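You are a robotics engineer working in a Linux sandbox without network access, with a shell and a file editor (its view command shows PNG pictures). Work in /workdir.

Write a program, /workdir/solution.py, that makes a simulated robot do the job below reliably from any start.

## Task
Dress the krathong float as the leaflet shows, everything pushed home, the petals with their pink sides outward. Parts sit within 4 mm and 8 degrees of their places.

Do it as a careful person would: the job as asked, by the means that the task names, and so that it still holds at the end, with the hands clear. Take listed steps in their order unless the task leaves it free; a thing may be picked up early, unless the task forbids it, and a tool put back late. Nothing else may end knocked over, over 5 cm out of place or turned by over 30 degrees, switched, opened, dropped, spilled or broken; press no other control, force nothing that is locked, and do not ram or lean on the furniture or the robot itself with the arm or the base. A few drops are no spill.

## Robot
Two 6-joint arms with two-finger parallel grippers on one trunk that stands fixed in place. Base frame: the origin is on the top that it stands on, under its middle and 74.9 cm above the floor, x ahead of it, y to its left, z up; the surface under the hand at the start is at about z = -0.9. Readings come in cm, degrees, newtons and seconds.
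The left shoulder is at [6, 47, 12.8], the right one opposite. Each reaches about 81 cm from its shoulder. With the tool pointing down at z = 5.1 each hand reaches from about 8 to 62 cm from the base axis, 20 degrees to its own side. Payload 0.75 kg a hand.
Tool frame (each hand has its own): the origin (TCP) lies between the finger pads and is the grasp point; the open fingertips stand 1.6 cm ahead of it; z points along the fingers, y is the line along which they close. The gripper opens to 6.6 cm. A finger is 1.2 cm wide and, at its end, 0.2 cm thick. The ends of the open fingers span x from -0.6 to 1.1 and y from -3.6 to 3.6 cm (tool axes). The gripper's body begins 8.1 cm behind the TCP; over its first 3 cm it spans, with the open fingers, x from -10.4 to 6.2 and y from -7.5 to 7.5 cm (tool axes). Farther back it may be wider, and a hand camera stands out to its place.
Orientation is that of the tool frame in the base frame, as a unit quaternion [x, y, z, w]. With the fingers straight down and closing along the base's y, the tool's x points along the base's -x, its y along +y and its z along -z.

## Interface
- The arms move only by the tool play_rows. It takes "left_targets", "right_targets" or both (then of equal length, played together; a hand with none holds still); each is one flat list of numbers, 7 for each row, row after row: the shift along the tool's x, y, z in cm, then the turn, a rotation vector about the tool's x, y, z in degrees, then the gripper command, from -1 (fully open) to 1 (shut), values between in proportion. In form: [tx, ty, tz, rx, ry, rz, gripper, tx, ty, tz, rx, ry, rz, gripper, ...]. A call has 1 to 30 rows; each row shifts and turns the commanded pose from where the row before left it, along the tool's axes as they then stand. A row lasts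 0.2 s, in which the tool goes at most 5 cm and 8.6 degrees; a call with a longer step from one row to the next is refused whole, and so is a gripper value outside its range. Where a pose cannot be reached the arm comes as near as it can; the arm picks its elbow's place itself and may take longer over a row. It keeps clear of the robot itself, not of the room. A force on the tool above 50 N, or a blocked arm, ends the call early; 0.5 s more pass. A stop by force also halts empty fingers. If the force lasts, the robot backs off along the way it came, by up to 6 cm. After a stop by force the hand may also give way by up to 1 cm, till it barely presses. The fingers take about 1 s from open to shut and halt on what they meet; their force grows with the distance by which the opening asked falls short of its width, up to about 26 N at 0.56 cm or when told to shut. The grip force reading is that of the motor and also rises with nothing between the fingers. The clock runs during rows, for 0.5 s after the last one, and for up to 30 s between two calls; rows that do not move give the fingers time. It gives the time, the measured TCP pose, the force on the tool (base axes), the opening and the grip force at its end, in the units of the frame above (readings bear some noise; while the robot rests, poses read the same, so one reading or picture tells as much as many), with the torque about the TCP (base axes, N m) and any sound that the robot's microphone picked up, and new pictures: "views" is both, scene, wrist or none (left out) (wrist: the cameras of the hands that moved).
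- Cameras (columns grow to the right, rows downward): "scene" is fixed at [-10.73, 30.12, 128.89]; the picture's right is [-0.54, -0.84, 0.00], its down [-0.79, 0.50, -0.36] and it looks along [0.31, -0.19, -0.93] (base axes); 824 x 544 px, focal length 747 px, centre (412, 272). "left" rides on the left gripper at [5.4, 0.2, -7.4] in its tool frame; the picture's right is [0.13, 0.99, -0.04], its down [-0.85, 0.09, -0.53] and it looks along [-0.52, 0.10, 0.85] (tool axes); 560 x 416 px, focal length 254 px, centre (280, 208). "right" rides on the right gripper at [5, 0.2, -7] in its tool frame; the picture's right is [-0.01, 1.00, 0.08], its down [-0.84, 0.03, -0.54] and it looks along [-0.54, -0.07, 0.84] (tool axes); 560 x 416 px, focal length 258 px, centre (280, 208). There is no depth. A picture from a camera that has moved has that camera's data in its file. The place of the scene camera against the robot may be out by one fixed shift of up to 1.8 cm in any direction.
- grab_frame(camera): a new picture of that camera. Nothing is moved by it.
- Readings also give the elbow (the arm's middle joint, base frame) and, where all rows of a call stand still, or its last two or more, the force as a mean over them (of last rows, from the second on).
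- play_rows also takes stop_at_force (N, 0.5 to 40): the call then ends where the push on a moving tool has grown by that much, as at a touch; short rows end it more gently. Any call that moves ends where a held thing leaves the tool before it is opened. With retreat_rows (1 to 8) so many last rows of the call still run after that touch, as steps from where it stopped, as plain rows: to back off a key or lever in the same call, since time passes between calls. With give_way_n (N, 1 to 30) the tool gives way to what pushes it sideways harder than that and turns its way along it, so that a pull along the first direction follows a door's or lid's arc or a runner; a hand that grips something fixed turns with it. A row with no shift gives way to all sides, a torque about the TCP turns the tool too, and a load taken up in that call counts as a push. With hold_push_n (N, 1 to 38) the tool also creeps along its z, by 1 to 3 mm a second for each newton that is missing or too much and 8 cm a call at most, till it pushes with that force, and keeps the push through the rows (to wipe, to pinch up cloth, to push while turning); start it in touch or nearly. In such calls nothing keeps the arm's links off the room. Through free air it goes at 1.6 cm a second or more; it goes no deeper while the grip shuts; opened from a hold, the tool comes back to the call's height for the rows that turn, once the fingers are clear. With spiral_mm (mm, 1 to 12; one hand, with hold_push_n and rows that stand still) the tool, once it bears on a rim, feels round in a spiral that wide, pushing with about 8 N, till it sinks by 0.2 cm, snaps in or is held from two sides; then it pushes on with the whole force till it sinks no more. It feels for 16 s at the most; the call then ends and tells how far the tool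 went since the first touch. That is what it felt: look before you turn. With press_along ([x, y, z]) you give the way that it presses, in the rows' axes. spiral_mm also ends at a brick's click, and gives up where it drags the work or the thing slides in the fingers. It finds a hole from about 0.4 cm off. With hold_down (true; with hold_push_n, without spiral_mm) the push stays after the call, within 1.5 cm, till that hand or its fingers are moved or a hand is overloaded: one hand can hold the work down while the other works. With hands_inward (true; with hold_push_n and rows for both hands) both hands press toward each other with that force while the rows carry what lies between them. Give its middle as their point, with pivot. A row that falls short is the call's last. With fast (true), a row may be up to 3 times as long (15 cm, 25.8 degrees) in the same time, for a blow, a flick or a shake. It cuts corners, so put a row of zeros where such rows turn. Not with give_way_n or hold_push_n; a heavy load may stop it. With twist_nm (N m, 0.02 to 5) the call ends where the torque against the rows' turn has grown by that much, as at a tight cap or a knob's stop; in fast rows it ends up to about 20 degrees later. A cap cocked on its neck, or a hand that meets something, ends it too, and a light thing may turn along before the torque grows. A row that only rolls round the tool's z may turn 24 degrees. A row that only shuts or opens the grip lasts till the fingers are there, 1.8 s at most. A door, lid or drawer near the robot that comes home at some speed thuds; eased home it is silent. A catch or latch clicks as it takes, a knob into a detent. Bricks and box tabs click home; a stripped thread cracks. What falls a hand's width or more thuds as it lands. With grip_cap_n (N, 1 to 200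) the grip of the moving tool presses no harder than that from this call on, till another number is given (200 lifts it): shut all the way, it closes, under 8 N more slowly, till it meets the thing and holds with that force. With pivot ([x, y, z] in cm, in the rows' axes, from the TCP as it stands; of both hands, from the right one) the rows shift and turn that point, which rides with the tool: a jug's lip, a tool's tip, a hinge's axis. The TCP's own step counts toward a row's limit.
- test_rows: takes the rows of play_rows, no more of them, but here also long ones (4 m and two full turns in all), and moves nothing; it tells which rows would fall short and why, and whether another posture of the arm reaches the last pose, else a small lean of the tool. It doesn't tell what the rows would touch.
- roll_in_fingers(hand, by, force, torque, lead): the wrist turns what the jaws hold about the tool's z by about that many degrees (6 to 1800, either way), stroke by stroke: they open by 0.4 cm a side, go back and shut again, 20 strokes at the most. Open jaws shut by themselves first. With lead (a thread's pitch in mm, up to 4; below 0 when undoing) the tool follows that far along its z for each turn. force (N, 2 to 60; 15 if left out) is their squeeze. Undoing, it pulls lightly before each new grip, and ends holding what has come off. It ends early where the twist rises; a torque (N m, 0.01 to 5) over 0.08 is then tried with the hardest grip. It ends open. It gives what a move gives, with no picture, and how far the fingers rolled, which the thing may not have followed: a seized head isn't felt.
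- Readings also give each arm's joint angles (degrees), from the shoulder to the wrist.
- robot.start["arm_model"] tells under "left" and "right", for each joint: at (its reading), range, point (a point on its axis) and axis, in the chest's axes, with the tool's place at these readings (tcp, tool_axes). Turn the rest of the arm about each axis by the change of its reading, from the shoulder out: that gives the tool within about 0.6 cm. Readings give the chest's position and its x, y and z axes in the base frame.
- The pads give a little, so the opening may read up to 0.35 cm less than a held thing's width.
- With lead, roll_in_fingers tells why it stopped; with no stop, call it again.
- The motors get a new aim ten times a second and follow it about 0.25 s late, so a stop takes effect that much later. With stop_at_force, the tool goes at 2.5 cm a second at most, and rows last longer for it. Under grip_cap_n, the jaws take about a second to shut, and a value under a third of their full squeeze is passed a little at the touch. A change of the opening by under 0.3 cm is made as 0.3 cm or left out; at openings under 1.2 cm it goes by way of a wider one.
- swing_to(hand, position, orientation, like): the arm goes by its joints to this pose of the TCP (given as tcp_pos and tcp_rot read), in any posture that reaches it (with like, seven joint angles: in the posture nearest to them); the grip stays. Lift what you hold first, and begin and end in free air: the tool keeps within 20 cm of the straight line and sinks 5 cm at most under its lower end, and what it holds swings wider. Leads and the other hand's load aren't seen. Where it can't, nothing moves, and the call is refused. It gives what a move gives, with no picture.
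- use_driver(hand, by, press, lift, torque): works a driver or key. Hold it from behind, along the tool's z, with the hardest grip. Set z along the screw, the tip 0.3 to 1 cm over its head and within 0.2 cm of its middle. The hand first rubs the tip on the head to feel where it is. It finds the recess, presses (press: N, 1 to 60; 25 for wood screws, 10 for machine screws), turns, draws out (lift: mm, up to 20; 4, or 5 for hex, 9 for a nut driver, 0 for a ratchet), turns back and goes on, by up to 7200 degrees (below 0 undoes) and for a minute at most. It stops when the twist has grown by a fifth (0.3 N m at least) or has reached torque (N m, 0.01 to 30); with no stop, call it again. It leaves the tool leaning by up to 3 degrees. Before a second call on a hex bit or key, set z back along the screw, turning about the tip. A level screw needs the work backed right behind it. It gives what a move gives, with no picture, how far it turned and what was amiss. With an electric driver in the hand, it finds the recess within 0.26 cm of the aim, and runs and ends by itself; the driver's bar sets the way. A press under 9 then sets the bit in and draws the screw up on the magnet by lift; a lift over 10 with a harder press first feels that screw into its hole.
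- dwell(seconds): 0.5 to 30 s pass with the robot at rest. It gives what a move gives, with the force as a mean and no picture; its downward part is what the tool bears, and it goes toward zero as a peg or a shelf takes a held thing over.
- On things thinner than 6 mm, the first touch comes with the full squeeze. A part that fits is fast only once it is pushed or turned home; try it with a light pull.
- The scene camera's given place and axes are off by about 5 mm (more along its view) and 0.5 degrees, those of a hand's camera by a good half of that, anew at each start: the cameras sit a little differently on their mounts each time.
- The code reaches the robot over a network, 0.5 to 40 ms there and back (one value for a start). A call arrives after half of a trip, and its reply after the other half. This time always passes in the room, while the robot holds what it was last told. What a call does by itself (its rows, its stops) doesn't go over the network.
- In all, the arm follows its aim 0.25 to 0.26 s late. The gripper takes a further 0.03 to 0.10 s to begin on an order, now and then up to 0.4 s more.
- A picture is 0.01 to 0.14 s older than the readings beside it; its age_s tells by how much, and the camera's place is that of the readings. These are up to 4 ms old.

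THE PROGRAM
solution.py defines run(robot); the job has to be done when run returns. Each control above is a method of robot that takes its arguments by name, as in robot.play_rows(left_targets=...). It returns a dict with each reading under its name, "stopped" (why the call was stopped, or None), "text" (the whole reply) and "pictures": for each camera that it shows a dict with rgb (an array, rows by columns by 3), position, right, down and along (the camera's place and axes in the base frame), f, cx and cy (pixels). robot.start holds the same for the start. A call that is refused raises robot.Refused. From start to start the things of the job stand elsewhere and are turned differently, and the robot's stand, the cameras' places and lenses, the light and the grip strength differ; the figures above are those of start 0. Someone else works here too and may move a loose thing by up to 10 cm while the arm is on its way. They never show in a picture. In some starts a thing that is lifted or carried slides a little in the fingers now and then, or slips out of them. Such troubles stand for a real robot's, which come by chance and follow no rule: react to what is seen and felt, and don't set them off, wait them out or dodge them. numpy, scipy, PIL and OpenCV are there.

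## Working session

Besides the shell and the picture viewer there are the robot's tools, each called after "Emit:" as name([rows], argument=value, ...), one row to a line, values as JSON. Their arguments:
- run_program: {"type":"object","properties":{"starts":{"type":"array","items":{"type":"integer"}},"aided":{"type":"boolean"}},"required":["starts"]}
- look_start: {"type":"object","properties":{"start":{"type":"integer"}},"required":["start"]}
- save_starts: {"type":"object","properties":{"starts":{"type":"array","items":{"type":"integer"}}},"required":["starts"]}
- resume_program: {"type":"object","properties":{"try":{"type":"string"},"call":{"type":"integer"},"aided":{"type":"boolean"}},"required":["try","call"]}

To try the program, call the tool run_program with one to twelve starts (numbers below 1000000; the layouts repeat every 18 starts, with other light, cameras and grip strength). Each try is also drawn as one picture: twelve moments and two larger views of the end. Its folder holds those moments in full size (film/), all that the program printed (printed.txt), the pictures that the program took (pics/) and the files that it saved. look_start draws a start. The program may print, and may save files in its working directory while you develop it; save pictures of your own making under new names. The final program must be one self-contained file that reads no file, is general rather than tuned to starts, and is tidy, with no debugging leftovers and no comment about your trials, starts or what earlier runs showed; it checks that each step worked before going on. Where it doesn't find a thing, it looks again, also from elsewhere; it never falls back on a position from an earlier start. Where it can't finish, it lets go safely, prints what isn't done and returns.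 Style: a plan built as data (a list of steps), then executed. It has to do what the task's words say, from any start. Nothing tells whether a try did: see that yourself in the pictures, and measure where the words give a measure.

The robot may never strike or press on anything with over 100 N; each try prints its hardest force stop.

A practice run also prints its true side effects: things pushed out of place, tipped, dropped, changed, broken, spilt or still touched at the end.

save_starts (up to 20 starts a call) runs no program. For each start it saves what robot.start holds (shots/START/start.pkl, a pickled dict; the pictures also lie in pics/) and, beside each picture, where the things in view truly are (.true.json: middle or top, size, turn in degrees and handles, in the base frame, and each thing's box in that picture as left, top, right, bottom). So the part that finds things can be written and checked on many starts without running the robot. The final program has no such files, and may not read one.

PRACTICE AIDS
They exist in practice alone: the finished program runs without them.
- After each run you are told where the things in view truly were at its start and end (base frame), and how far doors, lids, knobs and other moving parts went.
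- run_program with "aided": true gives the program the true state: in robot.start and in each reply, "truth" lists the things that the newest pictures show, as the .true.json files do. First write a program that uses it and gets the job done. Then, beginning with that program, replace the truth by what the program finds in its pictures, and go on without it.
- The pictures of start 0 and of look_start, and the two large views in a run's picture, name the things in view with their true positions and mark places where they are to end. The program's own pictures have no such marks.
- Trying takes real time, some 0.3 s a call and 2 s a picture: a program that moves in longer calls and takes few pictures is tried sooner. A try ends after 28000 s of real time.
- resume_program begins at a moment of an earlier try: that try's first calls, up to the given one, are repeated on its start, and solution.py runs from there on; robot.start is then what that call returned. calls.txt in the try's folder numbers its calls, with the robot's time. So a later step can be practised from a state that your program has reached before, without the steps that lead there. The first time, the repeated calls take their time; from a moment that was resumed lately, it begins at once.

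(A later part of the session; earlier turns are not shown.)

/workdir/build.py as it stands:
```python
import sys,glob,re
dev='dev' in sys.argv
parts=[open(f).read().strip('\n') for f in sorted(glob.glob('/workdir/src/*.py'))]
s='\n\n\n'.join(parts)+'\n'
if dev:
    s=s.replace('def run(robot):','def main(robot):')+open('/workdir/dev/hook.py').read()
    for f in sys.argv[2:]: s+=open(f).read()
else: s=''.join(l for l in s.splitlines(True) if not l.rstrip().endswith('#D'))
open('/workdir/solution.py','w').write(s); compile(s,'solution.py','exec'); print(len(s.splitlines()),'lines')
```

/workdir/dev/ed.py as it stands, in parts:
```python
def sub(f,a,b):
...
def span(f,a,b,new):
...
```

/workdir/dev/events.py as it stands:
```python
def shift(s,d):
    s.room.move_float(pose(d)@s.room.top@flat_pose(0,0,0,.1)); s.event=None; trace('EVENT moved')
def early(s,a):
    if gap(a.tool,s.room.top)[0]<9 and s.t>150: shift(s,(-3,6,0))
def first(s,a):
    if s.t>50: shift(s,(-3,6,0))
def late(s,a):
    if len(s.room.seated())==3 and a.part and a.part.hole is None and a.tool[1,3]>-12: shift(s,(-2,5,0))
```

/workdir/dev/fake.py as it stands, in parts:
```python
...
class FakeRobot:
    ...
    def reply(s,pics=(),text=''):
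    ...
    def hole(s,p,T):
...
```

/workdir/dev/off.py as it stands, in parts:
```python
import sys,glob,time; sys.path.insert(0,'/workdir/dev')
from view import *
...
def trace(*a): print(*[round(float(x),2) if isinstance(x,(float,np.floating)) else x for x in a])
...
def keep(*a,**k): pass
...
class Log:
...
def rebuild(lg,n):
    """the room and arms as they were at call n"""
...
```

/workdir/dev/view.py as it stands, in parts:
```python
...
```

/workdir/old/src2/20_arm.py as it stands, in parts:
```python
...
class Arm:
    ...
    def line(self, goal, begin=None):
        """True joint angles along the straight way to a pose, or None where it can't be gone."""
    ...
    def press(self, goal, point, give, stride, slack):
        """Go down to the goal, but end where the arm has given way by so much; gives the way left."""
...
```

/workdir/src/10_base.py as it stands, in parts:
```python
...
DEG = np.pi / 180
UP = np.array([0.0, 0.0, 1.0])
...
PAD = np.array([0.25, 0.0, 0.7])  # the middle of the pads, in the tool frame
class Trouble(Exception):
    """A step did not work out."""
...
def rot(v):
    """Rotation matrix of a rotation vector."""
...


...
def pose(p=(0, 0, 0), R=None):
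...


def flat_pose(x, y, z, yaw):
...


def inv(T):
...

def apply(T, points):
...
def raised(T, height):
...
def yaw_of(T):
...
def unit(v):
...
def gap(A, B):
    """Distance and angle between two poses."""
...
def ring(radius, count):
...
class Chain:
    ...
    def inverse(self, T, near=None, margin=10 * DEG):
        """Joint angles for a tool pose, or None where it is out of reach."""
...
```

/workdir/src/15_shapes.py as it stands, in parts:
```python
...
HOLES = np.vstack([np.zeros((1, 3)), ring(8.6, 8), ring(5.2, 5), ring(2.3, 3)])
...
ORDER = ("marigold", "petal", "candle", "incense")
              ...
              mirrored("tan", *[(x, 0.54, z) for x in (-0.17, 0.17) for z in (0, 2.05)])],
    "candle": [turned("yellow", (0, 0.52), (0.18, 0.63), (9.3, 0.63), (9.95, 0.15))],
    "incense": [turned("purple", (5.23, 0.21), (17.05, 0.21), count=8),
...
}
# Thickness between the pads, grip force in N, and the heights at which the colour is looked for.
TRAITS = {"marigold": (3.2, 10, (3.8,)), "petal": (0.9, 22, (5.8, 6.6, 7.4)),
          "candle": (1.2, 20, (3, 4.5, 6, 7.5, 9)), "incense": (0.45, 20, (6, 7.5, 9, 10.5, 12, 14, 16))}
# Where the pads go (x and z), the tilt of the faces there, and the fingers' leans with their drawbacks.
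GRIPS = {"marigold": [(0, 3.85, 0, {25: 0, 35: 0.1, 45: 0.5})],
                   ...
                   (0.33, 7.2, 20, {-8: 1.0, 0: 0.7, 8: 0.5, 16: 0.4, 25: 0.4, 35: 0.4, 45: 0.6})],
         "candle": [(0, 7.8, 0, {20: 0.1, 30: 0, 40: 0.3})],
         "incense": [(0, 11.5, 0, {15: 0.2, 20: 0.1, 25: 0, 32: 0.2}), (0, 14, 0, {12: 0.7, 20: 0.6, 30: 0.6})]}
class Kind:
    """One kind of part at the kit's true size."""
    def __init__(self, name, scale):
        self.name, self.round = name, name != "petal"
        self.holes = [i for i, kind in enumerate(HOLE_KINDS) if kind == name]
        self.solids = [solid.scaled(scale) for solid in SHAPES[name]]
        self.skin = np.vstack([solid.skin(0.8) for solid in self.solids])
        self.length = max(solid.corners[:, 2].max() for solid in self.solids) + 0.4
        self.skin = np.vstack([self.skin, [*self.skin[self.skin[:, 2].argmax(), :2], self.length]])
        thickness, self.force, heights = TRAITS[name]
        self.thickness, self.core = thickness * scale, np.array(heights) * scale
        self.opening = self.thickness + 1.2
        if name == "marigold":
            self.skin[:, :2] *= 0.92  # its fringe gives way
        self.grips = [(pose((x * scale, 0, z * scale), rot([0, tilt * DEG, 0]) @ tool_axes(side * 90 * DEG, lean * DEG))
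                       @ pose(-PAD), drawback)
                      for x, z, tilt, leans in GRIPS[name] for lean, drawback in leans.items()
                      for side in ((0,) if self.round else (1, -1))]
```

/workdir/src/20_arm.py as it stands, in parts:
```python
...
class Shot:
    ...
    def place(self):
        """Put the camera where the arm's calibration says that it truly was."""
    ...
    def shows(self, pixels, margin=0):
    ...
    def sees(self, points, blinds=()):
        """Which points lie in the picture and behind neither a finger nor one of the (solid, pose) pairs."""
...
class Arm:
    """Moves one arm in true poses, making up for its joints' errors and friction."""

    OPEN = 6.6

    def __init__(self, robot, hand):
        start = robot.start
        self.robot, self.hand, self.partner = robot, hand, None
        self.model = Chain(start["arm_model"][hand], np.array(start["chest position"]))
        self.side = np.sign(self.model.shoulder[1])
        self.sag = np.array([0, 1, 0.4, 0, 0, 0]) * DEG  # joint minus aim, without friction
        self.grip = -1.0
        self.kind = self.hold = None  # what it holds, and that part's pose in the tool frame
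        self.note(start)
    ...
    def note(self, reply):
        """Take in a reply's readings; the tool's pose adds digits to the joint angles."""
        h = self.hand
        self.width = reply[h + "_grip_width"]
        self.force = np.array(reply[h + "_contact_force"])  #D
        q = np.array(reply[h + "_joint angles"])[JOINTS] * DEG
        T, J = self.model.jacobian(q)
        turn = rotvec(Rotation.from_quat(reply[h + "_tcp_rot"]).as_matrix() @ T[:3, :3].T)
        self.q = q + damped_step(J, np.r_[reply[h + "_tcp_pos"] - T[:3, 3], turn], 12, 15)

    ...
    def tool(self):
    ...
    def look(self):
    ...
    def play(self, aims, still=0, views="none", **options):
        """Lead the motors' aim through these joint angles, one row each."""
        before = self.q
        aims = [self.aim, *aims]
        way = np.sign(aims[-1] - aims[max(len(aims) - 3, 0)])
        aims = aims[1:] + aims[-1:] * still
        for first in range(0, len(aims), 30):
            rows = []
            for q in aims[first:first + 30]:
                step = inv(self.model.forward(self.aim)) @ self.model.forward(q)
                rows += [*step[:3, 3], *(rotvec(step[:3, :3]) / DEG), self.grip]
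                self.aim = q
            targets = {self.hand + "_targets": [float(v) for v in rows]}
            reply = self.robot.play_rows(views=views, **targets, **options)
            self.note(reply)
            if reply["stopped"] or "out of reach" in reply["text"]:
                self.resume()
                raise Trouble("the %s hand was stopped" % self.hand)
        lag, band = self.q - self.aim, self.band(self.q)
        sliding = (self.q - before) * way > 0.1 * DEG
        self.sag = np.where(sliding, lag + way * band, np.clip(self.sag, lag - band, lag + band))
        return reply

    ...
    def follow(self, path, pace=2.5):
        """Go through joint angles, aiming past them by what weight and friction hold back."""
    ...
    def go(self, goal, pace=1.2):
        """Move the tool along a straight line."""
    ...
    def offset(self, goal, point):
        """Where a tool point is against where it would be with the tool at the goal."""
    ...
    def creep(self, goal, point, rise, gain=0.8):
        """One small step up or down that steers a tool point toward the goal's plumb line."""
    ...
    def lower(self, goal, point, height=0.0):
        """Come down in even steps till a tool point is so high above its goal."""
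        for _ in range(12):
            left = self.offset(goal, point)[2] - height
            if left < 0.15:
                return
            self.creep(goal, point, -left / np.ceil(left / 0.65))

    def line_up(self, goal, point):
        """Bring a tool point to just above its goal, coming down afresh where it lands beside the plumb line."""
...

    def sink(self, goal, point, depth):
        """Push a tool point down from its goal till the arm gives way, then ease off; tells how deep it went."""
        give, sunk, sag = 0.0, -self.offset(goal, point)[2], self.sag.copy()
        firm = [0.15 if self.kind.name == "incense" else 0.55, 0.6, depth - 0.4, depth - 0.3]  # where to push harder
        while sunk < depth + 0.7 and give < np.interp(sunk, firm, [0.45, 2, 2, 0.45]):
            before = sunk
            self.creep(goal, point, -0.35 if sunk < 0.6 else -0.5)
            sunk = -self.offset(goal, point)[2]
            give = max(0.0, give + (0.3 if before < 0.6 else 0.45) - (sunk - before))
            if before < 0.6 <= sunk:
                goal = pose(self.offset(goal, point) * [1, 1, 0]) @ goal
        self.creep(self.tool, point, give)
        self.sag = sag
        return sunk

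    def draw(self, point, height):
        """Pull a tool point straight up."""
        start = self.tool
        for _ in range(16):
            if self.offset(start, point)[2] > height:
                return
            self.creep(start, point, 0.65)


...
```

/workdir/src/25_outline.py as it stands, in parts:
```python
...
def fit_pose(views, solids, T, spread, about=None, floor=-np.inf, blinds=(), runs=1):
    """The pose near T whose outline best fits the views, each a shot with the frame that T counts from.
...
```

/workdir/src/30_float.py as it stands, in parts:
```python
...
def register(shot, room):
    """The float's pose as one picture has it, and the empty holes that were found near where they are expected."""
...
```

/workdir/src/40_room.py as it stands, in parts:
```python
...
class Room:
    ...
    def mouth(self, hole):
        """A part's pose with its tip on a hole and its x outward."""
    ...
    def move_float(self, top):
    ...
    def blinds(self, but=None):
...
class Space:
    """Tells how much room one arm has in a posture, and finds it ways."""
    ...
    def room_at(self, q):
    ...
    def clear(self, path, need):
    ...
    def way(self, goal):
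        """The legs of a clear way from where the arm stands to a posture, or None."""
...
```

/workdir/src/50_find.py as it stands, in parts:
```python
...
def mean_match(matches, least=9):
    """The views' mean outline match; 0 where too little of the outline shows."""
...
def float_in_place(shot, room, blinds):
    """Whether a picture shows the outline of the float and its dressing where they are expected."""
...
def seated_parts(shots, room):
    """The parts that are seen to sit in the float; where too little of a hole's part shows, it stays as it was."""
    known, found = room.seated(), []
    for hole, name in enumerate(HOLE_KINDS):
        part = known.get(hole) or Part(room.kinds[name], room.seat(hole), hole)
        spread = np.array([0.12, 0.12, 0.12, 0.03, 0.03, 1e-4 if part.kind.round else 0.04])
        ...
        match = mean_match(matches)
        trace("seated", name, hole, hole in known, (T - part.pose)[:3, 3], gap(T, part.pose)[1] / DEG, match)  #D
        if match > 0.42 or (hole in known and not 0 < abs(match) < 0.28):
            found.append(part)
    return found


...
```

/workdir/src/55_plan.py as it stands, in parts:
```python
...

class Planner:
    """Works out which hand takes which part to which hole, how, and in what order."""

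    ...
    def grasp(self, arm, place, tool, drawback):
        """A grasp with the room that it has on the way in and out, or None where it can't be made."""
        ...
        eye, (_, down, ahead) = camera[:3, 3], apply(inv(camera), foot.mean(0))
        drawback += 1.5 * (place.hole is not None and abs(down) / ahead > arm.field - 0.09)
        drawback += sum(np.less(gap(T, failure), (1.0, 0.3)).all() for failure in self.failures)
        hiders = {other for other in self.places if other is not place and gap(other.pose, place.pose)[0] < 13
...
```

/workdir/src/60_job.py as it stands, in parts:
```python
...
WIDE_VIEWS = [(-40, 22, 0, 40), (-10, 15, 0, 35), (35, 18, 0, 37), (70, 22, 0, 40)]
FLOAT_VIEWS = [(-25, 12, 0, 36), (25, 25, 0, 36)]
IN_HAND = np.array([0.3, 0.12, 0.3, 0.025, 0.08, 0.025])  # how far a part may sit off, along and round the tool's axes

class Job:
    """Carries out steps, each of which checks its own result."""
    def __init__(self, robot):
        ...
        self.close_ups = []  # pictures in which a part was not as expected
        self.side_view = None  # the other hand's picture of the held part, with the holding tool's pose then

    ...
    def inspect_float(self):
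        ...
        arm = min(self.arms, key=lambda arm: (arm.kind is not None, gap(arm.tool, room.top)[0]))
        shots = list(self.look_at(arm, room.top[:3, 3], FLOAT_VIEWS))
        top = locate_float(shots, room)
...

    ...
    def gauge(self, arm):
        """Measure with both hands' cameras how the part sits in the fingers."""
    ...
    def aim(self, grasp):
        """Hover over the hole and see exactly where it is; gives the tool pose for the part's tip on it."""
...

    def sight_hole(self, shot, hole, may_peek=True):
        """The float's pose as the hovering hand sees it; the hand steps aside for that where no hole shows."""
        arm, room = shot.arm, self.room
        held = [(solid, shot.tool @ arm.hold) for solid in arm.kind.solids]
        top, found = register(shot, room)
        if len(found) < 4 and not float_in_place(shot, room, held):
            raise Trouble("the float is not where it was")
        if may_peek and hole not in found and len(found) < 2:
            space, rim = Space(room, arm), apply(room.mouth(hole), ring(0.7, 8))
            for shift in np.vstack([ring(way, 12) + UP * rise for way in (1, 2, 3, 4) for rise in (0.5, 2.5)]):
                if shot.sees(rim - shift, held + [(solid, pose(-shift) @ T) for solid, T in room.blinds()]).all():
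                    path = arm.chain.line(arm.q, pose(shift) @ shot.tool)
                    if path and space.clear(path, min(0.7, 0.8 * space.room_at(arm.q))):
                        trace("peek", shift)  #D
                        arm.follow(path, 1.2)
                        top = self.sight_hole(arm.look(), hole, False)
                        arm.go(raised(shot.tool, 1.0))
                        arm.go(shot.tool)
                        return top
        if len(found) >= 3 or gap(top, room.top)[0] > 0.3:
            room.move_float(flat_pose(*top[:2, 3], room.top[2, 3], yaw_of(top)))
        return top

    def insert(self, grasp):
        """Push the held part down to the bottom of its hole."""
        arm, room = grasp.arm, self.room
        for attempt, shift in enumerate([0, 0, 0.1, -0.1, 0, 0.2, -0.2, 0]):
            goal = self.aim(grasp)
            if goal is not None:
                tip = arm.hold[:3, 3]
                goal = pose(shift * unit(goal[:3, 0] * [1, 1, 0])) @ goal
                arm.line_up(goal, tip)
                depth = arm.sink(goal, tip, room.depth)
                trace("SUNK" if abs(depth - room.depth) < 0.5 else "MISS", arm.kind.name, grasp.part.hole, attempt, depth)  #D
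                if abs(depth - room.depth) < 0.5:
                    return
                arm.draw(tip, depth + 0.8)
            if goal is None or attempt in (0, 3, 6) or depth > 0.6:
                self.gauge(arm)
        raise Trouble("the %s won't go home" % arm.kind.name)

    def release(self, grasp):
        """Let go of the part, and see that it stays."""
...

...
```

```bash
cd /workdir && cat dev/ed.py; cat > /tmp/e.py <<'EOF'
import sys; sys.path.insert(0,'/workdir/dev')
from ed import *
sub('src/15_shapes.py','(0, 0.52), (0.18, 0.63), (9.3, 0.63), (9.95, 0.15)','(0, 0.45), (0.25, 0.61), (10.0, 0.61), (10.7, 0.18)')
span('src/15_shapes.py','# Thickness between the pads','# Where the pads go','''# Thickness between the pads, and the heights at which the colour is looked for.
TRAITS = {"marigold": (3.2, (3.8,)), "petal": (0.9, (5.8, 6.6, 7.4)),
          "candle": (1.2, (3, 4.5, 6, 7.5, 9)), "incense": (0.45, (6, 7.5, 9, 10.5, 12, 14, 16))}
# In N: the grip, a push that means a touch, and the hardest push inside a hole.
FORCES = {"marigold": (10, 3.5, 5), "petal": (22, 4, 15), "candle": (20, 4, 10), "incense": (20, 2.5, 2.5)}
''')
sub('src/15_shapes.py','''        thickness, self.force, heights = TRAITS[name]
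''','''        self.force, self.touch, self.push = FORCES[name]
        thickness, heights = TRAITS[name]
''')
sub('src/15_shapes.py','"candle": [(0, 7.8, 0,','"candle": [(0, 8.2, 0,')

A='src/20_arm.py'
sub(A,'''    OPEN = 6.6
''','''    OPEN = 6.6
    DRAG = 4.0  # the upward force in N that the joints' friction feigns while the tool comes down
''')
sub(A,'''        self.width = reply[h + "_grip_width"]
''','''        self.width, self.push = reply[h + "_grip_width"], reply[h + "_contact_force"][2] - self.DRAG
''')
sub(A,'''        lag, band = self.q - self.aim, self.band(self.q)
        sliding = (self.q - before) * way > 0.1 * DEG
        self.sag = np.where(sliding, lag + way * band, np.clip(self.sag, lag - band, lag + band))
''','''        if self.push < 2.5:
            lag, band = self.q - self.aim, self.band(self.q)
            sliding = (self.q - before) * way > 0.1 * DEG
            self.sag = np.where(sliding, lag + way * band, np.clip(self.sag, lag - band, lag + band))
''')
sub(A,'''        """Come down in even steps till a tool point is so high above its goal."""''','''        """Come down in even steps till a tool point is so high above its goal, or something is in the way."""''')
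sub(A,'if left < 0.15:','if left < 0.15 or self.push > 4:')
span(A,'    def sink(self','    def draw(self','''    def press(self, goal, point, depth, force):
        """Lower a tool point so deep under its goal, or till it meets that force; tells how deep it is then."""
        for _ in range(12):
            if -self.offset(goal, point)[2] > depth or self.push > force:
                break
            self.creep(goal, point, -0.35)
        return -self.offset(goal, point)[2]

    def ease(self, point):
        """Take the push off, so that the arm won't spring when the fingers open."""
        for _ in range(6):
            if self.push > 0:
                self.creep(self.tool, point, 0.1 + self.push / 15)

''')

sub('src/55_plan.py','''        drawback += 1.5 * (place.hole is not None and abs(down) / ahead > arm.field - 0.09)
''','''        out_of_view = abs(down) / ahead - arm.field + 0.09
        drawback += (1 + 5 * out_of_view) * (place.hole is not None and out_of_view > 0)
''')
sub('src/55_plan.py','''class Planner:
''','''class Knack:
    """Learns from hits and misses how far one hand's aim is off, in the plane of its pads and across it."""

    SHIFTS = np.array(list(itertools.product(np.linspace(-0.35, 0.35, 15), repeat=2)))
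    USUAL = (1 + np.sum((SHIFTS / [0.22, 0.13]) ** 2, axis=1)) ** -3
    CATCH = 0.85 * np.exp(-(cdist(SHIFTS, SHIFTS) / 0.14) ** 2)  # the chance of a hit, by shift and error

    def __init__(self):
        self.odds = self.USUAL

    @property
    def best(self):
        return np.argmax(self.CATCH @ self.odds)

    def correct(self, goal):
        along = unit(goal[:3, 0] * [1, 1, 0])
        return pose(self.SHIFTS[self.best] @ [along, np.cross(along, UP)]) @ goal

    def learn(self, hit):
        odds = self.odds * (self.CATCH[self.best] if hit else 1 - self.CATCH[self.best])
        self.odds = odds / odds.sum() + (0.3 if hit else 0.05) * self.USUAL / self.USUAL.sum()


class Planner:
''')

sub('src/50_find.py','''        if match > 0.42 or (hole in known and not 0 < abs(match) < 0.28):
''','''        if gap(T, part.pose)[1] < 7 * DEG and (match > 0.42 or (hole in known and not 0 < abs(match) < 0.28)):
''')

J='src/60_job.py'
sub(J,'''FLOAT_VIEWS = [(-25, 12, 0, 36), (25, 25, 0, 36)]
''','''FLOAT_VIEWS = [[(-25, 12, 0, 36), (25, 25, 0, 36)], [(-15, 32, 0, 33), (40, 18, 0, 34)],
               [(-45, 25, 0, 34), (10, 18, 0, 31)]]
# Small moves that may bring a hidden hole into view, as rise, shift and tilt in degrees; the smallest come first.
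PEEKS = sorted(itertools.product((0.5, 2.5, 5, 8), np.vstack([ring(way, 12 if way else 1) for way in range(6)]),
                                 (0, 8, 16, 24)), key=lambda peek: peek[0] / 2 + np.linalg.norm(peek[1]) + peek[2] / 3)
''')
sub(J,'''        self.side_view = None  #''','''        self.knacks = {key: Knack() for key in itertools.product(self.arms, ORDER)}
        self.float_views = itertools.cycle(FLOAT_VIEWS)
        self.side_view = None  #''')
sub(J,'room.top[:3, 3], FLOAT_VIEWS))','room.top[:3, 3], next(self.float_views)))')
span(J,'    def sight_hole(self','    def release(self','''    def sight_hole(self, shot, hole, may_peek=True):
        """The float's pose as the hovering hand sees it; the hand steps aside for that where no hole shows."""
        arm, room = shot.arm, self.room
        held = [(solid, shot.tool @ arm.hold) for solid in arm.kind.solids]
        top, found = register(shot, room)
        if len(found) < 4 and not float_in_place(shot, room, held):
            raise Trouble("the float is not where it was")
        room.move_float(flat_pose(*top[:2, 3], room.top[2, 3], yaw_of(top)))
        path = may_peek and hole not in found and len(found) < 2 and self.way_to_peek(shot, hole, held)
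        if path:
            arm.follow(path, 1.2)
            top = self.sight_hole(arm.look(), hole, False)
            arm.follow(path[-2::-1], 1.2)
            arm.go(raised(shot.tool, 1.0))
            arm.go(shot.tool)
        return top

    def way_to_peek(self, shot, hole, held):
        """A short clear way from the place of a picture to one that shows the hole, or None."""
        arm, room = shot.arm, self.room
        space, rim = Space(room, arm), apply(room.mouth(hole), ring(0.7, 8))
        need = min(0.7, 0.8 * space.room_at(arm.q))
        for rise, shift, tilt in PEEKS:
            T = pose(shift) @ raised(shot.tool, rise) @ pose(PAD, rot([0, tilt * DEG, 0])) @ pose(-PAD)
            back = shot.tool @ inv(T)
            if shot.sees(apply(back, rim), held + [(solid, back @ P) for solid, P in room.blinds()]).all():
                up = arm.chain.line(arm.q, raised(shot.tool, rise))
                across = up and arm.chain.line(up[-1], T)
                if across and space.clear(up + across, need):
                    trace("peek", rise, shift, tilt)  #D
                    return up + across
        return None

    def insert(self, grasp):
        """Set the held part into its hole and push it home, measuring it anew where it may have shifted."""
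        arm, knack = grasp.arm, self.knacks[grasp.arm, grasp.part.kind.name]
        for attempt in range(9):
            goal = self.aim(grasp)
            if goal is not None:
                trace("shift", knack.SHIFTS[knack.best])  #D
                goal, tip = knack.correct(goal), arm.hold[:3, 3]
                home = self.push_home(arm, goal, tip)
                depth = -arm.offset(goal, tip)[2]
                trace("SUNK" if home else "MISS", arm.kind.name, grasp.part.hole, attempt, depth)  #D
                knack.learn(home)
                arm.ease(tip)
                if home:
                    return
                arm.draw(tip, depth + 0.8)
            if goal is None or attempt % 3 == 0 or depth > 0.4:
                self.gauge(arm)
        raise Trouble("the %s won't go home" % arm.kind.name)

    def push_home(self, arm, goal, tip):
        """Whether the tip goes freely into the hole, not giving way in the fingers, and is then felt on its bottom."""
        kind, depth = arm.kind, self.room.depth
        arm.line_up(goal, tip)
        if arm.press(goal, tip, 0.65, kind.touch) < 0.5 or not self.sits_firm(arm):
            return False
        goal = pose(arm.offset(goal, tip) * [1, 1, 0]) @ goal
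        arm.press(goal, tip, depth - 0.35, kind.push)
        return abs(arm.press(goal, tip, depth + 0.6, kind.touch) - depth) < 0.5

    def sits_firm(self, arm):
        """Whether the hand's camera shows the held part as it was measured."""
        shot = arm.look()
        hold, matches = fit_pose([(shot, shot.tool)], arm.kind.solids, arm.hold, IN_HAND, about=pose(PAD),
                                 floor=self.room.top[2, 3], blinds=self.room.blinds(), runs=2)
        trace("entered", (inv(arm.hold) @ hold)[:3, 3], np.array([gap(hold, arm.hold)[1] / DEG, mean_match(matches), len(matches[0])]))  #D
        keep("entered", [shot], arm.kind.solids, shot.tool @ hold)  #D
        return mean_match(matches) > 0.22 and gap(hold, arm.hold)[1] < 10 * DEG

''')
EOF
python /tmp/e.py; cat > /tmp/x.py <<'EOF'
exec(open('/workdir/dev/off.py').read())
k=Knack()
for h in [0]*12+[1,1,0,0,1,1,1]: print(k.SHIFTS[k.best],h,end=' '); k.learn(h)
k=Knack(); print()
for h in [1,1,1,0,1,0,0,0,1,1,0,1]: print(k.SHIFTS[k.best],h,end=' '); k.learn(h)
EOF
python /tmp/x.py
```

```text
def sub(f,a,b):
    f='/workdir/src/'+f if '/' not in f else f
    s=open(f).read(); assert s.count(a)==1,(f,a,s.count(a)); open(f,'w').write(s.replace(a,b))
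def span(f,a,b,new):
    f='/workdir/src/'+f if '/' not in f else f
    s=open(f).read(); i=s.index(a); j=s.index(b,i) if b else len(s); open(f,'w').write(s[:i]+new+s[j:])
[0. 0.] 0 [0. 0.] 0 [0.1 0. ] 0 [-0.15  0.  ] 0 [0.1 0. ] 0 [-0.1  0. ] 0 [0.2 0. ] 0 [-0.1  0. ] 0 [0.05 0.  ] 0 [-0.25  0.  ] 0 [0.05 0.1 ] 0 [ 0.  -0.1] 0 [0.25 0.  ] 1 [0.25 0.  ] 1 [0.25 0.  ] 0 [0.25 0.  ] 0 [0. 0.] 1 [0. 0.] 1 [0. 0.] 1 
[0. 0.] 1 [0. 0.] 1 [0. 0.] 1 [0. 0.] 0 [0. 0.] 1 [0. 0.] 0 [0. 0.] 0 [0. 0.] 0 [0. 0.] 1 [0. 0.] 1 [0. 0.] 0 [0. 0.] 1 
```

```bash
cd /workdir && awk '$1>=699 && $1<=727' runs/016_start183/trace.txt | cut -c1-150;  awk '$1>=930 && $1<=990' runs/016_start195/trace.txt | cut -c1-150 | grep -v "creep -0.[456][0-9]"
```

```text
699 1024 creep -0.35 [-0.    0.04 -0.02] [ 1.7 -2.   3.9] 0.78
700 1025 creep -0.35 [ 0.21 -0.09 -0.04] [ 0.3 -2.4  6.3] 0.78
701 1026 creep -0.35 [ 0.29 -0.02 -0.51] [ 1.6 -0.7  2.8] 0.78
702 1027 creep -0.35 [-0.21  0.21 -1.12] [ 1.9 -1.9  3.3] 0.78
703 1027 creep -0.5 [-0.05 -0.02 -1.55] [ 1.4 -0.4  3.8] 0.78
704 1028 creep -0.5 [-0.03 -0.04 -2.1 ] [ 1.2 -1.9  4. ] 0.78
705 1029 creep -0.5 [ 0.07 -0.12 -2.4 ] [ 2.  -1.7  4.8] 0.78
706 1030 creep -0.5 [-0.   -0.   -2.89] [ 1.3 -2.1  5.4] 0.78
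707 1030 creep 0.11 [ 0.   -0.01 -0.01] [-1.1  1.4  3.9] 0.78
707 1030 MISS petal 4 3 2.89
708 1031 creep 0.65 [-0.16  0.24 -0.04] [-1.8  2.   1. ] 0.78
709 1032 creep 0.65 [-0.27  0.31  0.38] [-5.4  8.2 -1. ] 0.78
710 1033 creep 0.65 [-0.1   0.15  0.96] [-5.2  7.3 -1.5] 0.78
711 1033 creep 0.65 [-0.07  0.06  1.07] [-5.   4.6 -3.6] 0.78
712 1034 creep 0.65 [-0.05  0.02  1.47] [-3.8  3.6 -4.2] 0.78
713 1035 creep 0.65 [-0.05  0.14  1.48] [-1.3  1.2 -4.6] 0.78
714 1035 creep 0.65 [-0.    0.05  2.08] [ 1.5 -2.1 -3.6] 0.78
715 1036 creep 0.65 [0.01 0.05 2.66] [ 0.2 -0.1 -4.6] 0.78
716 1037 creep 0.65 [ 0.06 -0.06  3.19] [-1.3 -0.6 -4.7] 0.78
717 1038 creep 0.65 [-0.03  0.06  3.93] [-0.2 -0.3 -4.9] 0.78
722 1046 gauge petal [ 1.63 -0.69  7.3 ] [-0.01  0.02 -0.03] [-0.01 -0.74 -0.21] [0.49 0.66] 0.78 1
726 1054 hover [ 0.05 -0.01 -0.02] [0.47 0.66] 0.78
726 1054 register [14  8 15  0  4 16] [ 0.17 -0.26  0.15 -0.03 -0.04  0.02] 0.27
727 1055 creep -0.6 [-0.04  0.03  2.11] [ 1.5 -1.3  3.9] 0.78
932 1465 creep -0.33 [0.03 0.07 0.88] [-0.7 -0.4  2.7] 0.65
934 1467 creep -0.31 [ 0.06 -0.04  0.25] [ 1.1 -3.4  3.8] 0.65
935 1467 creep -0.35 [ 0.    0.03 -0.11] [ 1.5 -2.2  4.6] 0.65
936 1468 creep -0.35 [ 0.14 -0.14 -0.16] [ 3.9 -4.5  6. ] 0.65
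937 1469 creep -0.35 [-0.01  0.19 -0.86] [ 1.2 -3.3  3.2] 0.65
938 1469 creep -0.5 [-0.02 -0.05 -1.15] [ 0.5 -3.3  4.2] 0.65
939 1470 creep -0.5 [-0.11  0.16 -1.88] [-3.4  6.3  0.3] 0.65
940 1471 creep -0.5 [-0.15  0.29 -2.53] [-5.3 10.2  1.2] 0.65
941 1472 creep -0.5 [ 0.11 -0.25 -2.75] [-1.   2.1  4.6] 0.65
942 1472 creep 0.24 [ 0.01 -0.03 -0.01] [-3.   5.   0.4] 0.65
942 1472 MISS petal 4 0 2.75
943 1473 creep 0.65 [-0.16  0.3  -0.04] [-4.7  7.1 -0.8] 0.65
944 1474 creep 0.65 [-0.08  0.16  0.52] [-4.5  9.3 -2.5] 0.65
945 1474 creep 0.65 [ 0.02 -0.03  1.23] [-4.8  9.4 -2.4] 0.65
946 1475 creep 0.65 [-0.08  0.17  1.33] [-3.4  7.3 -3.7] 0.65
947 1476 creep 0.65 [ 0.05 -0.02  1.73] [-2.3  3.7 -3.9] 0.65
948 1477 creep 0.65 [-0.06  0.12  1.82] [ 0.2  1.  -4.5] 0.65
949 1478 creep 0.65 [-0.08  0.02  2.16] [ 0.8 -2.2 -4.1] 0.65
950 1478 creep 0.65 [-0.1   0.02  2.7 ] [-0.4  0.2 -6. ] 0.65
951 1479 creep 0.65 [-0.08  0.03  3.34] [ 0.   0.6 -4.8] 0.65
952 1480 creep 0.65 [-0.05  0.01  3.9 ] [-0.5  0.3 -5.9] 0.65
957 1490 gauge petal [ 0.16 -2.29  7.38] [-0.09 -0.45 -0.03] [ 3.41 -1.52  2.72] [0.44 0.65] 0.61 1
962 1499 hover [-0.   -0.09 -0.04] [0.38 0.64] 0.58
962 1499 register [14 15  0  4 16] [ 0.29  0.14 -0.06  0.    0.01 -0.03] 0.1
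966 1502 creep -0.6 [0.03 0.01 0.31] [ 1.9 -1.9  5.1] 0.58
967 1503 creep -0.35 [ 0.05 -0.03 -0.11] [ 0.9 -1.9  3.7] 0.58
968 1504 creep -0.35 [ 0.27 -0.23 -0.16] [ 2.  -4.4  6.9] 0.58
969 1504 creep -0.35 [ 0.14  0.07 -0.75] [ 4.  -6.1  7.7] 0.61
970 1505 creep -0.5 [ 0.11 -0.12 -0.86] [ 1.  -1.   8.7] 0.61
971 1506 creep -0.5 [-0.15  0.18 -1.72] [ 2.5 -2.5  3.6] 0.58
972 1507 creep -0.5 [-0.2   0.18 -2.3 ] [ 1.5 -0.8  4.3] 0.58
973 1507 creep -0.5 [-0.17  0.04 -2.82] [-0.8  0.3  4.1] 0.58
974 1508 creep 0.0 [ 0.01 -0.01 -0.02] [-0.2  0.8  3. ] 0.58
974 1508 MISS petal 4 1 2.82
975 1509 creep 0.65 [-0.08  0.2  -0.05] [-3.4  5.   1. ] 0.58
976 1509 creep 0.65 [-0.09  0.22  0.36] [-4.9  7.7 -1.9] 0.58
977 1510 creep 0.65 [-0.04  0.17  0.74] [-4.5  8.5 -3.1] 0.58
978 1511 creep 0.65 [0.01 0.12 0.99] [-3.3  6.8 -3.2] 0.58
979 1512 creep 0.65 [-0.    0.08  1.17] [-2.9  4.5 -4.3] 0.58
980 1512 creep 0.65 [-0.1   0.13  1.44] [-1.3  3.  -4.8] 0.58
981 1513 creep 0.65 [-0.06  0.03  1.7 ] [-1.2  0.7 -5.5] 0.58
982 1514 creep 0.65 [-0.08 -0.04  2.43] [-0.6  1.2 -5.6] 0.58
983 1514 creep 0.65 [-0.1  -0.08  2.97] [-0.8  1.  -5.6] 0.58
984 1515 creep 0.65 [-0.02 -0.02  3.67] [ 0.2  0.9 -6.4] 0.58
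989 1525 gauge petal [ 0.11 -3.64  6.65] [-0.05 -1.31 -0.72] [15.01  0.87 -4.61] [0.46 0.63] 0.58 1
```

```bash
cd /workdir && cat > /tmp/e.py <<'EOF'
import sys; sys.path.insert(0,'/workdir/dev')
from ed import *
J='src/60_job.py'
sub(J,'''        arm.press(goal, tip, depth - 0.35, kind.push)
        return abs(arm.press(goal, tip, depth + 0.6, kind.touch) - depth) < 0.5
''','''        arm.press(goal, tip, depth - 0.4, kind.push)
        force = np.clip(arm.push + kind.touch, kind.touch, kind.push)
        return abs(arm.press(goal, tip, depth + 0.6, force) - depth) < 0.5
''')
sub('src/55_plan.py','[0.22, 0.13]','[0.24, 0.17]')
sub('src/55_plan.py','0.85 * np.exp(-(cdist(SHIFTS, SHIFTS) / 0.14)','0.92 * np.exp(-(cdist(SHIFTS, SHIFTS) / 0.14)')
sub('src/55_plan.py','(0.3 if hit else 0.05)','(0.6 if hit else 0.03)')
EOF
python /tmp/e.py; python /tmp/x.py; cat > /tmp/y.py <<'EOF'
exec(open('/workdir/dev/off.py').read())
import collections
N=dict(orange='marigold',green='petal',yellow='candle',purple='incense'); S=collections.defaultdict(list)
SP=np.array([0.15,0.1,0.2,0.08,0.1,0.04])
for d in sorted(glob.glob('/workdir/runs/016*'))[::2]:
    name=d.split('/')[-1]; lg=Log(name)
    for t,shots,tint,T,floor in lg.ex['kept']:
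        if t!='hover': continue
        n,h=shots[0]; st=lg.L[n]['state']; sh=lg.shot(n,h); k=Kind(N[tint],st['s']); H=inv(sh.tool)@T
        for tag,r in [('same',(0,0,0)),('x',(0.22*np.random.choice([-1,1]),0,0)),('y',(0,0.42*np.random.choice([-1,1]),0))]:
            H0=pose(PAD,rot(r))@pose(-PAD)@H
            F,m=fit_pose([(sh,sh.tool)],k.solids,H0,SP,about=pose(PAD),runs=2)
            S[k.name,tag].append([np.hypot(*(inv(H0)@F)[:2,3]),gap(F,H0)[1]/DEG,mean_match(m)])
for k,v in sorted(S.items()):
    v=np.array(v); print(k,len(v),*[np.percentile(v[:,i],[0,10,50,90,100]) for i in range(3)],'pass',np.mean((v[:,0]<.8)&(v[:,2]>.25)).round(2))
EOF
python /tmp/y.py
```

```text
[0. 0.] 0 [0. 0.] 0 [-0.15  0.  ] 0 [0.15 0.  ] 0 [ 0.  -0.1] 0 [0.   0.15] 0 [-0.2  0. ] 0 [0.2 0. ] 0 [-0.05 -0.15] 0 [0.1 0.1] 0 [-0.2  0.1] 0 [ 0.2  -0.15] 0 [-0.2  -0.15] 1 [-0.2  -0.15] 1 [-0.2  -0.15] 0 [-0.05  0.  ] 0 [-0.2  -0.15] 1 [-0.2  -0.15] 1 [-0.2  -0.15] 1 
[0. 0.] 1 [0. 0.] 1 [0. 0.] 1 [0. 0.] 0 [0. 0.] 1 [0. 0.] 0 [0. 0.] 0 [0. 0.] 0 [0.1 0. ] 1 [0.1 0. ] 1 [0.1 0. ] 0 [0.05 0.  ] 1 ('candle', 'same') 11 [0.01 0.02 0.06 0.23 1.24] [ 0.57  1.17  2.48  3.84 11.95] [0.47 0.49 0.52 0.62 0.63] pass 0.91
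('candle', 'x') 11 [1.32 1.34 1.48 1.59 1.87] [11.22 11.67 12.43 13.74 16.89] [0.48 0.51 0.53 0.62 0.62] pass 0.0
('candle', 'y') 11 [0.51 2.18 3.   3.18 4.09] [ 3.13 16.77 25.48 26.8  35.86] [0.28 0.48 0.51 0.62 0.62] pass 0.09
('incense', 'same') 25 [0.   0.02 0.08 0.26 1.63] [0.04 0.36 1.29 2.33 8.41] [0.44 0.49 0.59 0.65 0.68] pass 0.96
('incense', 'x') 25 [1.62 2.09 2.25 2.31 2.84] [11.26 11.84 12.07 12.82 15.33] [0.42 0.49 0.58 0.65 0.68] pass 0.0
('incense', 'y') 25 [0.53 2.5  4.36 4.55 4.64] [ 4.04 12.67 22.82 24.41 24.98] [0.41 0.48 0.58 0.65 0.68] pass 0.04
('marigold', 'same') 31 [0.   0.02 0.15 0.3  0.38] [1.04 1.66 2.89 3.86 4.73] [0.48 0.49 0.58 0.64 0.69] pass 1.0
('marigold', 'x') 31 [0.65 0.69 0.74 0.82 0.89] [ 9.66 10.51 11.95 13.76 14.86] [0.46 0.5  0.58 0.65 0.67] pass 0.81
('marigold', 'y') 31 [0.08 0.3  1.02 1.59 1.87] [ 4.68  6.99 14.94 23.06 24.6 ] [0.43 0.5  0.56 0.62 0.69] pass 0.42
('petal', 'same') 90 [0.   0.03 0.12 0.29 1.4 ] [ 0.23  0.6   1.45  3.12 12.95] [0.34 0.4  0.52 0.56 0.64] pass 0.99
('petal', 'x') 90 [0.47 0.71 1.37 1.54 2.11] [ 6.63 10.83 12.42 13.51 22.5 ] [0.21 0.39 0.5  0.55 0.63] pass 0.23
('petal', 'y') 90 [0.18 0.71 1.74 2.93 3.02] [ 2.13  6.54 22.21 24.92 26.5 ] [0.2  0.31 0.5  0.56 0.64] pass 0.11
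```

```bash
cd /workdir && cat > /tmp/e.py <<'EOF'
import sys; sys.path.insert(0,'/workdir/dev')
from ed import *
J='src/60_job.py'
sub(J,'''        shot = arm.look()
        hold, matches = fit_pose([(shot, shot.tool)], arm.kind.solids, arm.hold, IN_HAND, about=pose(PAD),
''','''        shot, spread = arm.look(), np.array([0.15, 0.1, 0.2, 0.08, 0.1, 0.04])
        hold, matches = fit_pose([(shot, shot.tool)], arm.kind.solids, arm.hold, spread, about=pose(PAD),
''')
sub(J,'return mean_match(matches) > 0.22 and gap(hold, arm.hold)[1] < 10 * DEG','return mean_match(matches) > 0.25 and gap(hold, arm.hold)[0] < 0.9')
EOF
python /tmp/e.py; cat dev/fake.py
```

```text
"""crude offline stand-in: python dev/fake.py LAYOUT [events]"""
import sys,os,json,glob,pickle,time
os.environ['OMP_NUM_THREADS']=os.environ['OPENBLAS_NUM_THREADS']='1'
exec(compile(open('/workdir/solution.py').read(),'/workdir/solution.py','exec'))
cv2.setNumThreads(1)
COL=dict(green=(30,75,22),orange=(170,70,15),yellow=(200,180,40),pink=(170,80,130),purple=(60,30,80),red=(120,30,35),tan=(170,140,60))
TPL=[('marigold',26.1-19.3j),('marigold',26.8-26.7j),('marigold',27.4-34.2j),('marigold',33.4-22.2j),('marigold',34.1-30.1j),('candle',41.2-25.5j),('incense',48-17j),('incense',48.5-24.7j),('incense',49.5-32.7j)]
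def rack_under(parts, room):
    middle, size, angle = cv2.minAreaRect(np.float32([part.pose[:2, 3] for part in parts]))
    corners = cv2.boxPoints((middle, (size[0] + 9, size[1] + 9), angle))
    return Solid([(x, y, z) for x, y in corners for z in (room.table, room.rack_top)])
class FakeRobot:
    class Refused(Exception): pass
    def __init__(s,n,event=None):
        s.start=st=pickle.load(open(f'/workdir/shots/{n%18}/start.pkl','rb')); s.rng=rng=np.random.default_rng(n); s.t=0; s.event=event; s.hits=set()
        A={}
        for f in glob.glob(f'/workdir/shots/{n%18}/pics/*.true.json'):
            for x in json.load(open(f))['things']: A[(x['name'],tuple(x['centre']))]=x
        A=list(A.values()); fl=[t for t in A if 'float' in t['name']][0]
        s.room=room=Room(flat_pose(*fl['centre'][:2],fl['foot_top_z'][1],(fl['yaw']+90)*DEG),fl['size'][0]/20); z=room.rack_top-room.depth
        P=[t for t in A if 'petal' in t['name']]; pp=[complex(*t['centre'][:2]) for t in P]; yaw=(P[0]['yaw']+90)*DEG; yaw+=np.pi*(np.cos(yaw)>0)
        if len(pp)<8:
            u=np.array(pp)/np.exp(1j*yaw); g=np.array([x+1j*y for x in np.linspace(u.real.min(),u.real.max(),4) for y in (u.imag.min(),u.imag.max())]); pp=list(g*np.exp(1j*yaw))
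        L=[Part(room.kinds['petal'],flat_pose(p.real,p.imag,z,yaw)@pose((-.45,0,0))) for p in pp]
        seen=[(k,complex(*t['centre'][:2])) for t in A for k in('marigold','candle','incense') if k in t['name']]; T=np.array([p for _,p in TPL])
        cands=[(T-T[i])*np.exp(1j*a*DEG)+seen[0][1] for i in range(9) for a in range(-40,41)]
        T=min(cands,key=lambda c:sum(min(abs(p-x) for (kk,_),x in zip(TPL,c) if kk==k) for k,p in seen))
        R=[Part(room.kinds[k],flat_pose(p.real,p.imag,z,0)) for (k,_),p in zip(TPL,T)]
        room.parts=L+R; room.fixtures.update(left=rack_under(L,room),right=rack_under(R,room))
        s.leaf=pose(room.top[:3,3]*[1,1,0]+[rng.uniform(11,15),0,room.table],rot(UP*rng.uniform(-4,10)*DEG)@rot([0,30*DEG,0])); s.leafc=apply(s.leaf,[(0,20,30),(0,-20,30),(0,-20,0),(0,20,0)])
        room.fixtures['ahead']=Solid(np.vstack([s.leafc,s.leafc+[1,0,0]]))
        s.tex=np.full((600,800,3),220,np.uint8)
        for _ in range(300): cv2.putText(s.tex,chr(rng.integers(65,90)),(int(rng.integers(0,780)),int(rng.integers(20,600))),0,1.2,(40,40,40),3)
        s.arms={h:Arm(s,h) for h in HANDS}
        for a in s.arms.values(): a.assume(rng.normal(0,.7,49)*ERROR_SPREAD); a.cmd=a.model.forward(a.q); a.qc=a.q.copy(); a.part=None
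    def draw(s,a):
        C=a.tool@a.lens; Ci=inv(C); K=2; im=np.full((416*K,560*K,3),(190,170,140),np.uint8)
        def poly(P,col):
            l=apply(Ci,P)
            if l[:,2].max()<1: return
            if l[:,2].min()<1:
                A,B=l[l[:,2]>=1],l[l[:,2]<1]; l=np.vstack([A]+[p+(B-p)*((1-p[2])/(B[:,2:]-p[2])) for p in A])
            px=(l[:,:2]/l[:,2:]*a.f+[280,208])*K-.5; c=px.mean(0); px-=.5*unit(px-c+1e-9); cv2.fillConvexPoly(im,cv2.convexHull((px*16).round().astype(np.int32)),col,cv2.LINE_8,4)
        M=np.array([[a.f*K,0,280*K],[0,a.f*K,208*K],[0,0,1]])@(Ci@s.leaf)[:3]@np.array([[0,0,0],[-.05,0,20],[0,-.05,30],[0,0,1]])
        cv2.warpPerspective(s.tex,M,(560*K,416*K),im,borderMode=cv2.BORDER_TRANSPARENT)
        r=s.room
        for h in HANDS: poly(r.fixtures[h].corners,(170,120,70))
        poly(apply(r.top,r.float.corners),COL['green']); poly(apply(r.top,ring(9.8*r.scale,48)),(170,200,150))
        for i,k in enumerate(HOLE_KINDS): poly(apply(r.mouth(i),[(x,y,0) for x in(-.19,.19) for y in(-.56,.56)] if k=='petal' else ring(np.sqrt(HOLE_AREAS[i]/np.pi)*r.scale,16)),(15,25,12))
        items=[(so,p.pose,COL[so.tint]) for p in r.parts for so in p.kind.solids]+[(so,T,(15,15,15)) for b in s.arms.values() for so,T in finger_solids(b.tool,b.width)]
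        for so,T,c in sorted(items,key=lambda i:-np.linalg.norm(apply(i[1],i[0].middle)-C[:3,3])): poly(apply(T,so.corners),c)
        im=np.clip(cv2.resize(im,(560,416),interpolation=cv2.INTER_AREA)+s.rng.normal(0,2,(416,560,3)),0,255).astype(np.uint8)
        C=a.model.forward(a.q)@a.mount
        return dict(rgb=im,position=C[:3,3],right=C[:3,0],down=C[:3,1],along=C[:3,2],f=a.focal,cx=280.,cy=208.)
    def reply(s,pics=(),text=''):
        r=dict(stopped=None,text=text,time=s.t,pictures={h:s.draw(s.arms[h]) for h in pics})
        for h,a in s.arms.items():
            T=a.model.forward(a.q); r.update({h+'_tcp_pos':T[:3,3],h+'_tcp_rot':Rotation.from_matrix(T[:3,:3]).as_quat(),h+'_grip_width':a.width,h+'_contact_force':[0,0,0],h+'_joint angles':np.insert(a.q,2,0)/DEG})
        return r
    def hole(s,p,T):
        return next((i for i in p.kind.holes if np.linalg.norm((s.room.mouth(i)-T)[:2,3])<.14),None)
    def step(s,a):
        s.t+=.2; r=s.room; c=a.qc+np.array([0,1.2*a.load(a.qc),.45,0,0,0])*DEG; b=a.band(a.qc); before=a.tool; a.q=np.clip(a.q,c-b,c+b); p=a.part
        if p:
            T=a.tool@a.hold; z=r.top[2,3]
            if np.linalg.norm((T-r.top)[:2,3])<10 and T[2,3]<z:
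                if p.hole is None and p.pose[2,3]>z-.01: p.hole=s.hole(p,T)
                lift=z-(0 if p.hole is None else r.depth)-T[2,3]
                if lift>0: a.q=a.chain.inverse(raised(a.tool,lift),a.q,-.1)
            else: p.hole=None
            p.pose=a.tool@a.hold
        if gap(before,a.tool)[0]<.01: return
        for o in r.parts:
            if o is not p and gap(o.pose,a.tool)[0]<30:
                d=room_to_points(a.tool,a.width,o.skin).min()
                if p: d=min(d,distances([(so,p.pose) for so in p.kind.solids],o.skin).min())
                if d<0 and (id(o),int(s.t/5)) not in s.hits: s.hits.add((id(o),int(s.t/5))); trace('HIT',a.hand,o.kind.name,o.hole,d)
        if room_to_walls(a.tool,a.width,r.walls())<-.3: trace('HIT wall',a.hand,a.tool[:3,3])
    def play_rows(s,views='none',grip_cap_n=None,**k):
        (key,rows),=k.items(); h=key.split('_')[0]; a=s.arms[h]; text=''
        for row in np.reshape(rows,(-1,7)):
            if np.linalg.norm(row[:3])>5 or np.linalg.norm(row[3:6])>8.6: raise s.Refused(str(row))
            a.cmd=a.cmd@pose(row[:3],rot(row[3:6]*DEG)); q=a.model.inverse(a.cmd,a.qc,-.02)
            if q is None: text='out of reach'; break
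            a.qc=q; s.step(a)
        w=(1-row[6])*3.3; s.t+=.5
        if w<a.width and not a.part:
            for p in s.room.parts:
                if distances([(so,p.pose) for so in p.kind.solids],apply(a.tool,PAD)[None])[0]<.4 and w<p.kind.thickness: a.part=p; a.hold=inv(a.tool)@p.pose; a.hold=pose(s.rng.normal(0,.05,3),rot([0,s.rng.normal(0,.02),0]))@a.hold
        if a.part and w>a.part.kind.thickness:
            if a.part.hole is not None: a.part.pose=s.room.seat(a.part.hole)
            else: trace('LET GO',a.part.pose[:3,3])
            a.part=None
        a.width=a.part.kind.thickness*.9 if a.part else w
        if s.event: s.event(s,a)
        return s.reply([h] if views=='wrist' else [],text)
    def swing_to(s,hand,position,orientation,like):
        a=s.arms[hand]; a.qc=np.array(like)[JOINTS]*DEG; a.cmd=a.model.forward(a.qc); s.step(a); return s.reply()
if __name__=='__main__':
    ev=None
    if len(sys.argv)>2: exec(open('/workdir/dev/events.py').read()); ev=globals()[sys.argv[2]]
    for n in map(int,sys.argv[1].split(',')):
        d=f'/workdir/runs/F_start{n}_'; os.makedirs(d,exist_ok=True); os.chdir(d); r=FakeRobot(n,ev); run(r); T=open('trace.txt').read()
        print(n,'seated',len(r.room.seated()),'hits',T.count('HIT'),'miss',T.count('MISS'),'noview',T.count('no view'),'trouble',T.count('TROUBLE'),T.strip().split('\n')[-1],flush=True)
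```

```bash
cd /workdir && cat > /tmp/e.py <<'EOF'
import sys; sys.path.insert(0,'/workdir/dev')
from ed import *
F='dev/fake.py'
sub(F,"h+'_contact_force':[0,0,0]","h+'_contact_force':[0,0,getattr(a,'fz',0)]")
sub(F,"p=a.part\n","p=a.part; a.fz=3.5\n")
sub(F,"if lift>0: a.q=a.chain.inverse(raised(a.tool,lift),a.q,-.1)","if lift>0: a.q=a.chain.inverse(raised(a.tool,lift),a.q,-.1); a.fz+=9*lift")
EOF
python /tmp/e.py; python build.py dev; (python dev/fake.py 2,13 & python dev/fake.py 3,15; wait); cat > dev/h2.py <<'EOF'
exec(open('/workdir/dev/off.py').read())
for spec in sys.argv[1:]:
    name,ns=spec.split(':'); lg=Log(name)
    for n in map(int,ns.split(',')):
        room,arms=rebuild(lg,n); sh=lg.shot(n); j=Job.__new__(Job); j.room=room; a=sh.arm
        hole=int(np.argmin(np.linalg.norm((apply(room.top,HOLES*room.scale)-(sh.tool@a.hold)[:3,3])[:,:2],axis=1))); t=time.time()
        p=j.way_to_peek(sh,hole,[(s,sh.tool@a.hold) for s in a.kind.solids]); print(name,n,hole,p and len(p),round(time.time()-t,1))
EOF
python dev/h2.py 016_start193:972,1239,1491 016_start183:1031,1285 016_start195:1163
```

```text
1812 lines
The krathong is dressed.
3 seated 17 hits 1 miss 0 noview 0 trouble 0 946 1339 END 75.23 75.19
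The krathong is dressed.
2 seated 17 hits 0 miss 0 noview 0 trouble 0 1023 1423 END 81.32 81.14
The krathong is dressed.
15 seated 17 hits 0 miss 0 noview 0 trouble 0 1061 1490 END 83.71 158.61
The krathong is dressed.
13 seated 17 hits 2 miss 0 noview 0 trouble 0 958 1344 END 80.12 160.81
peek 0.5 [-2.   -3.46  0.  ] 8
016_start193 972 14 3 0.3
peek 0.5 [-0. -1.  0.] 16
016_start193 1239 15 4 0.3
peek 0.5 [-0. -2.  0.] 8
016_start193 1491 16 3 0.1
peek 0.5 [-3.46  2.    0.  ] 8
016_start183 1031 1 3 0.3
peek 0.5 [-2.5   4.33  0.  ] 0
016_start183 1285 1 4 0.2
peek 0.5 [-2.5  -4.33  0.  ] 0
016_start195 1163 14 4 0.2
```

```bash
cd /workdir && grep -h HIT runs/F_start3_/trace.txt runs/F_start13_/trace.txt; cp solution.py old/sol017.py
```

```text
672 993 HIT left marigold 9 -0.09
542 823 HIT left marigold 12 -0.08
634 941 HIT left marigold 9 -0.05
```

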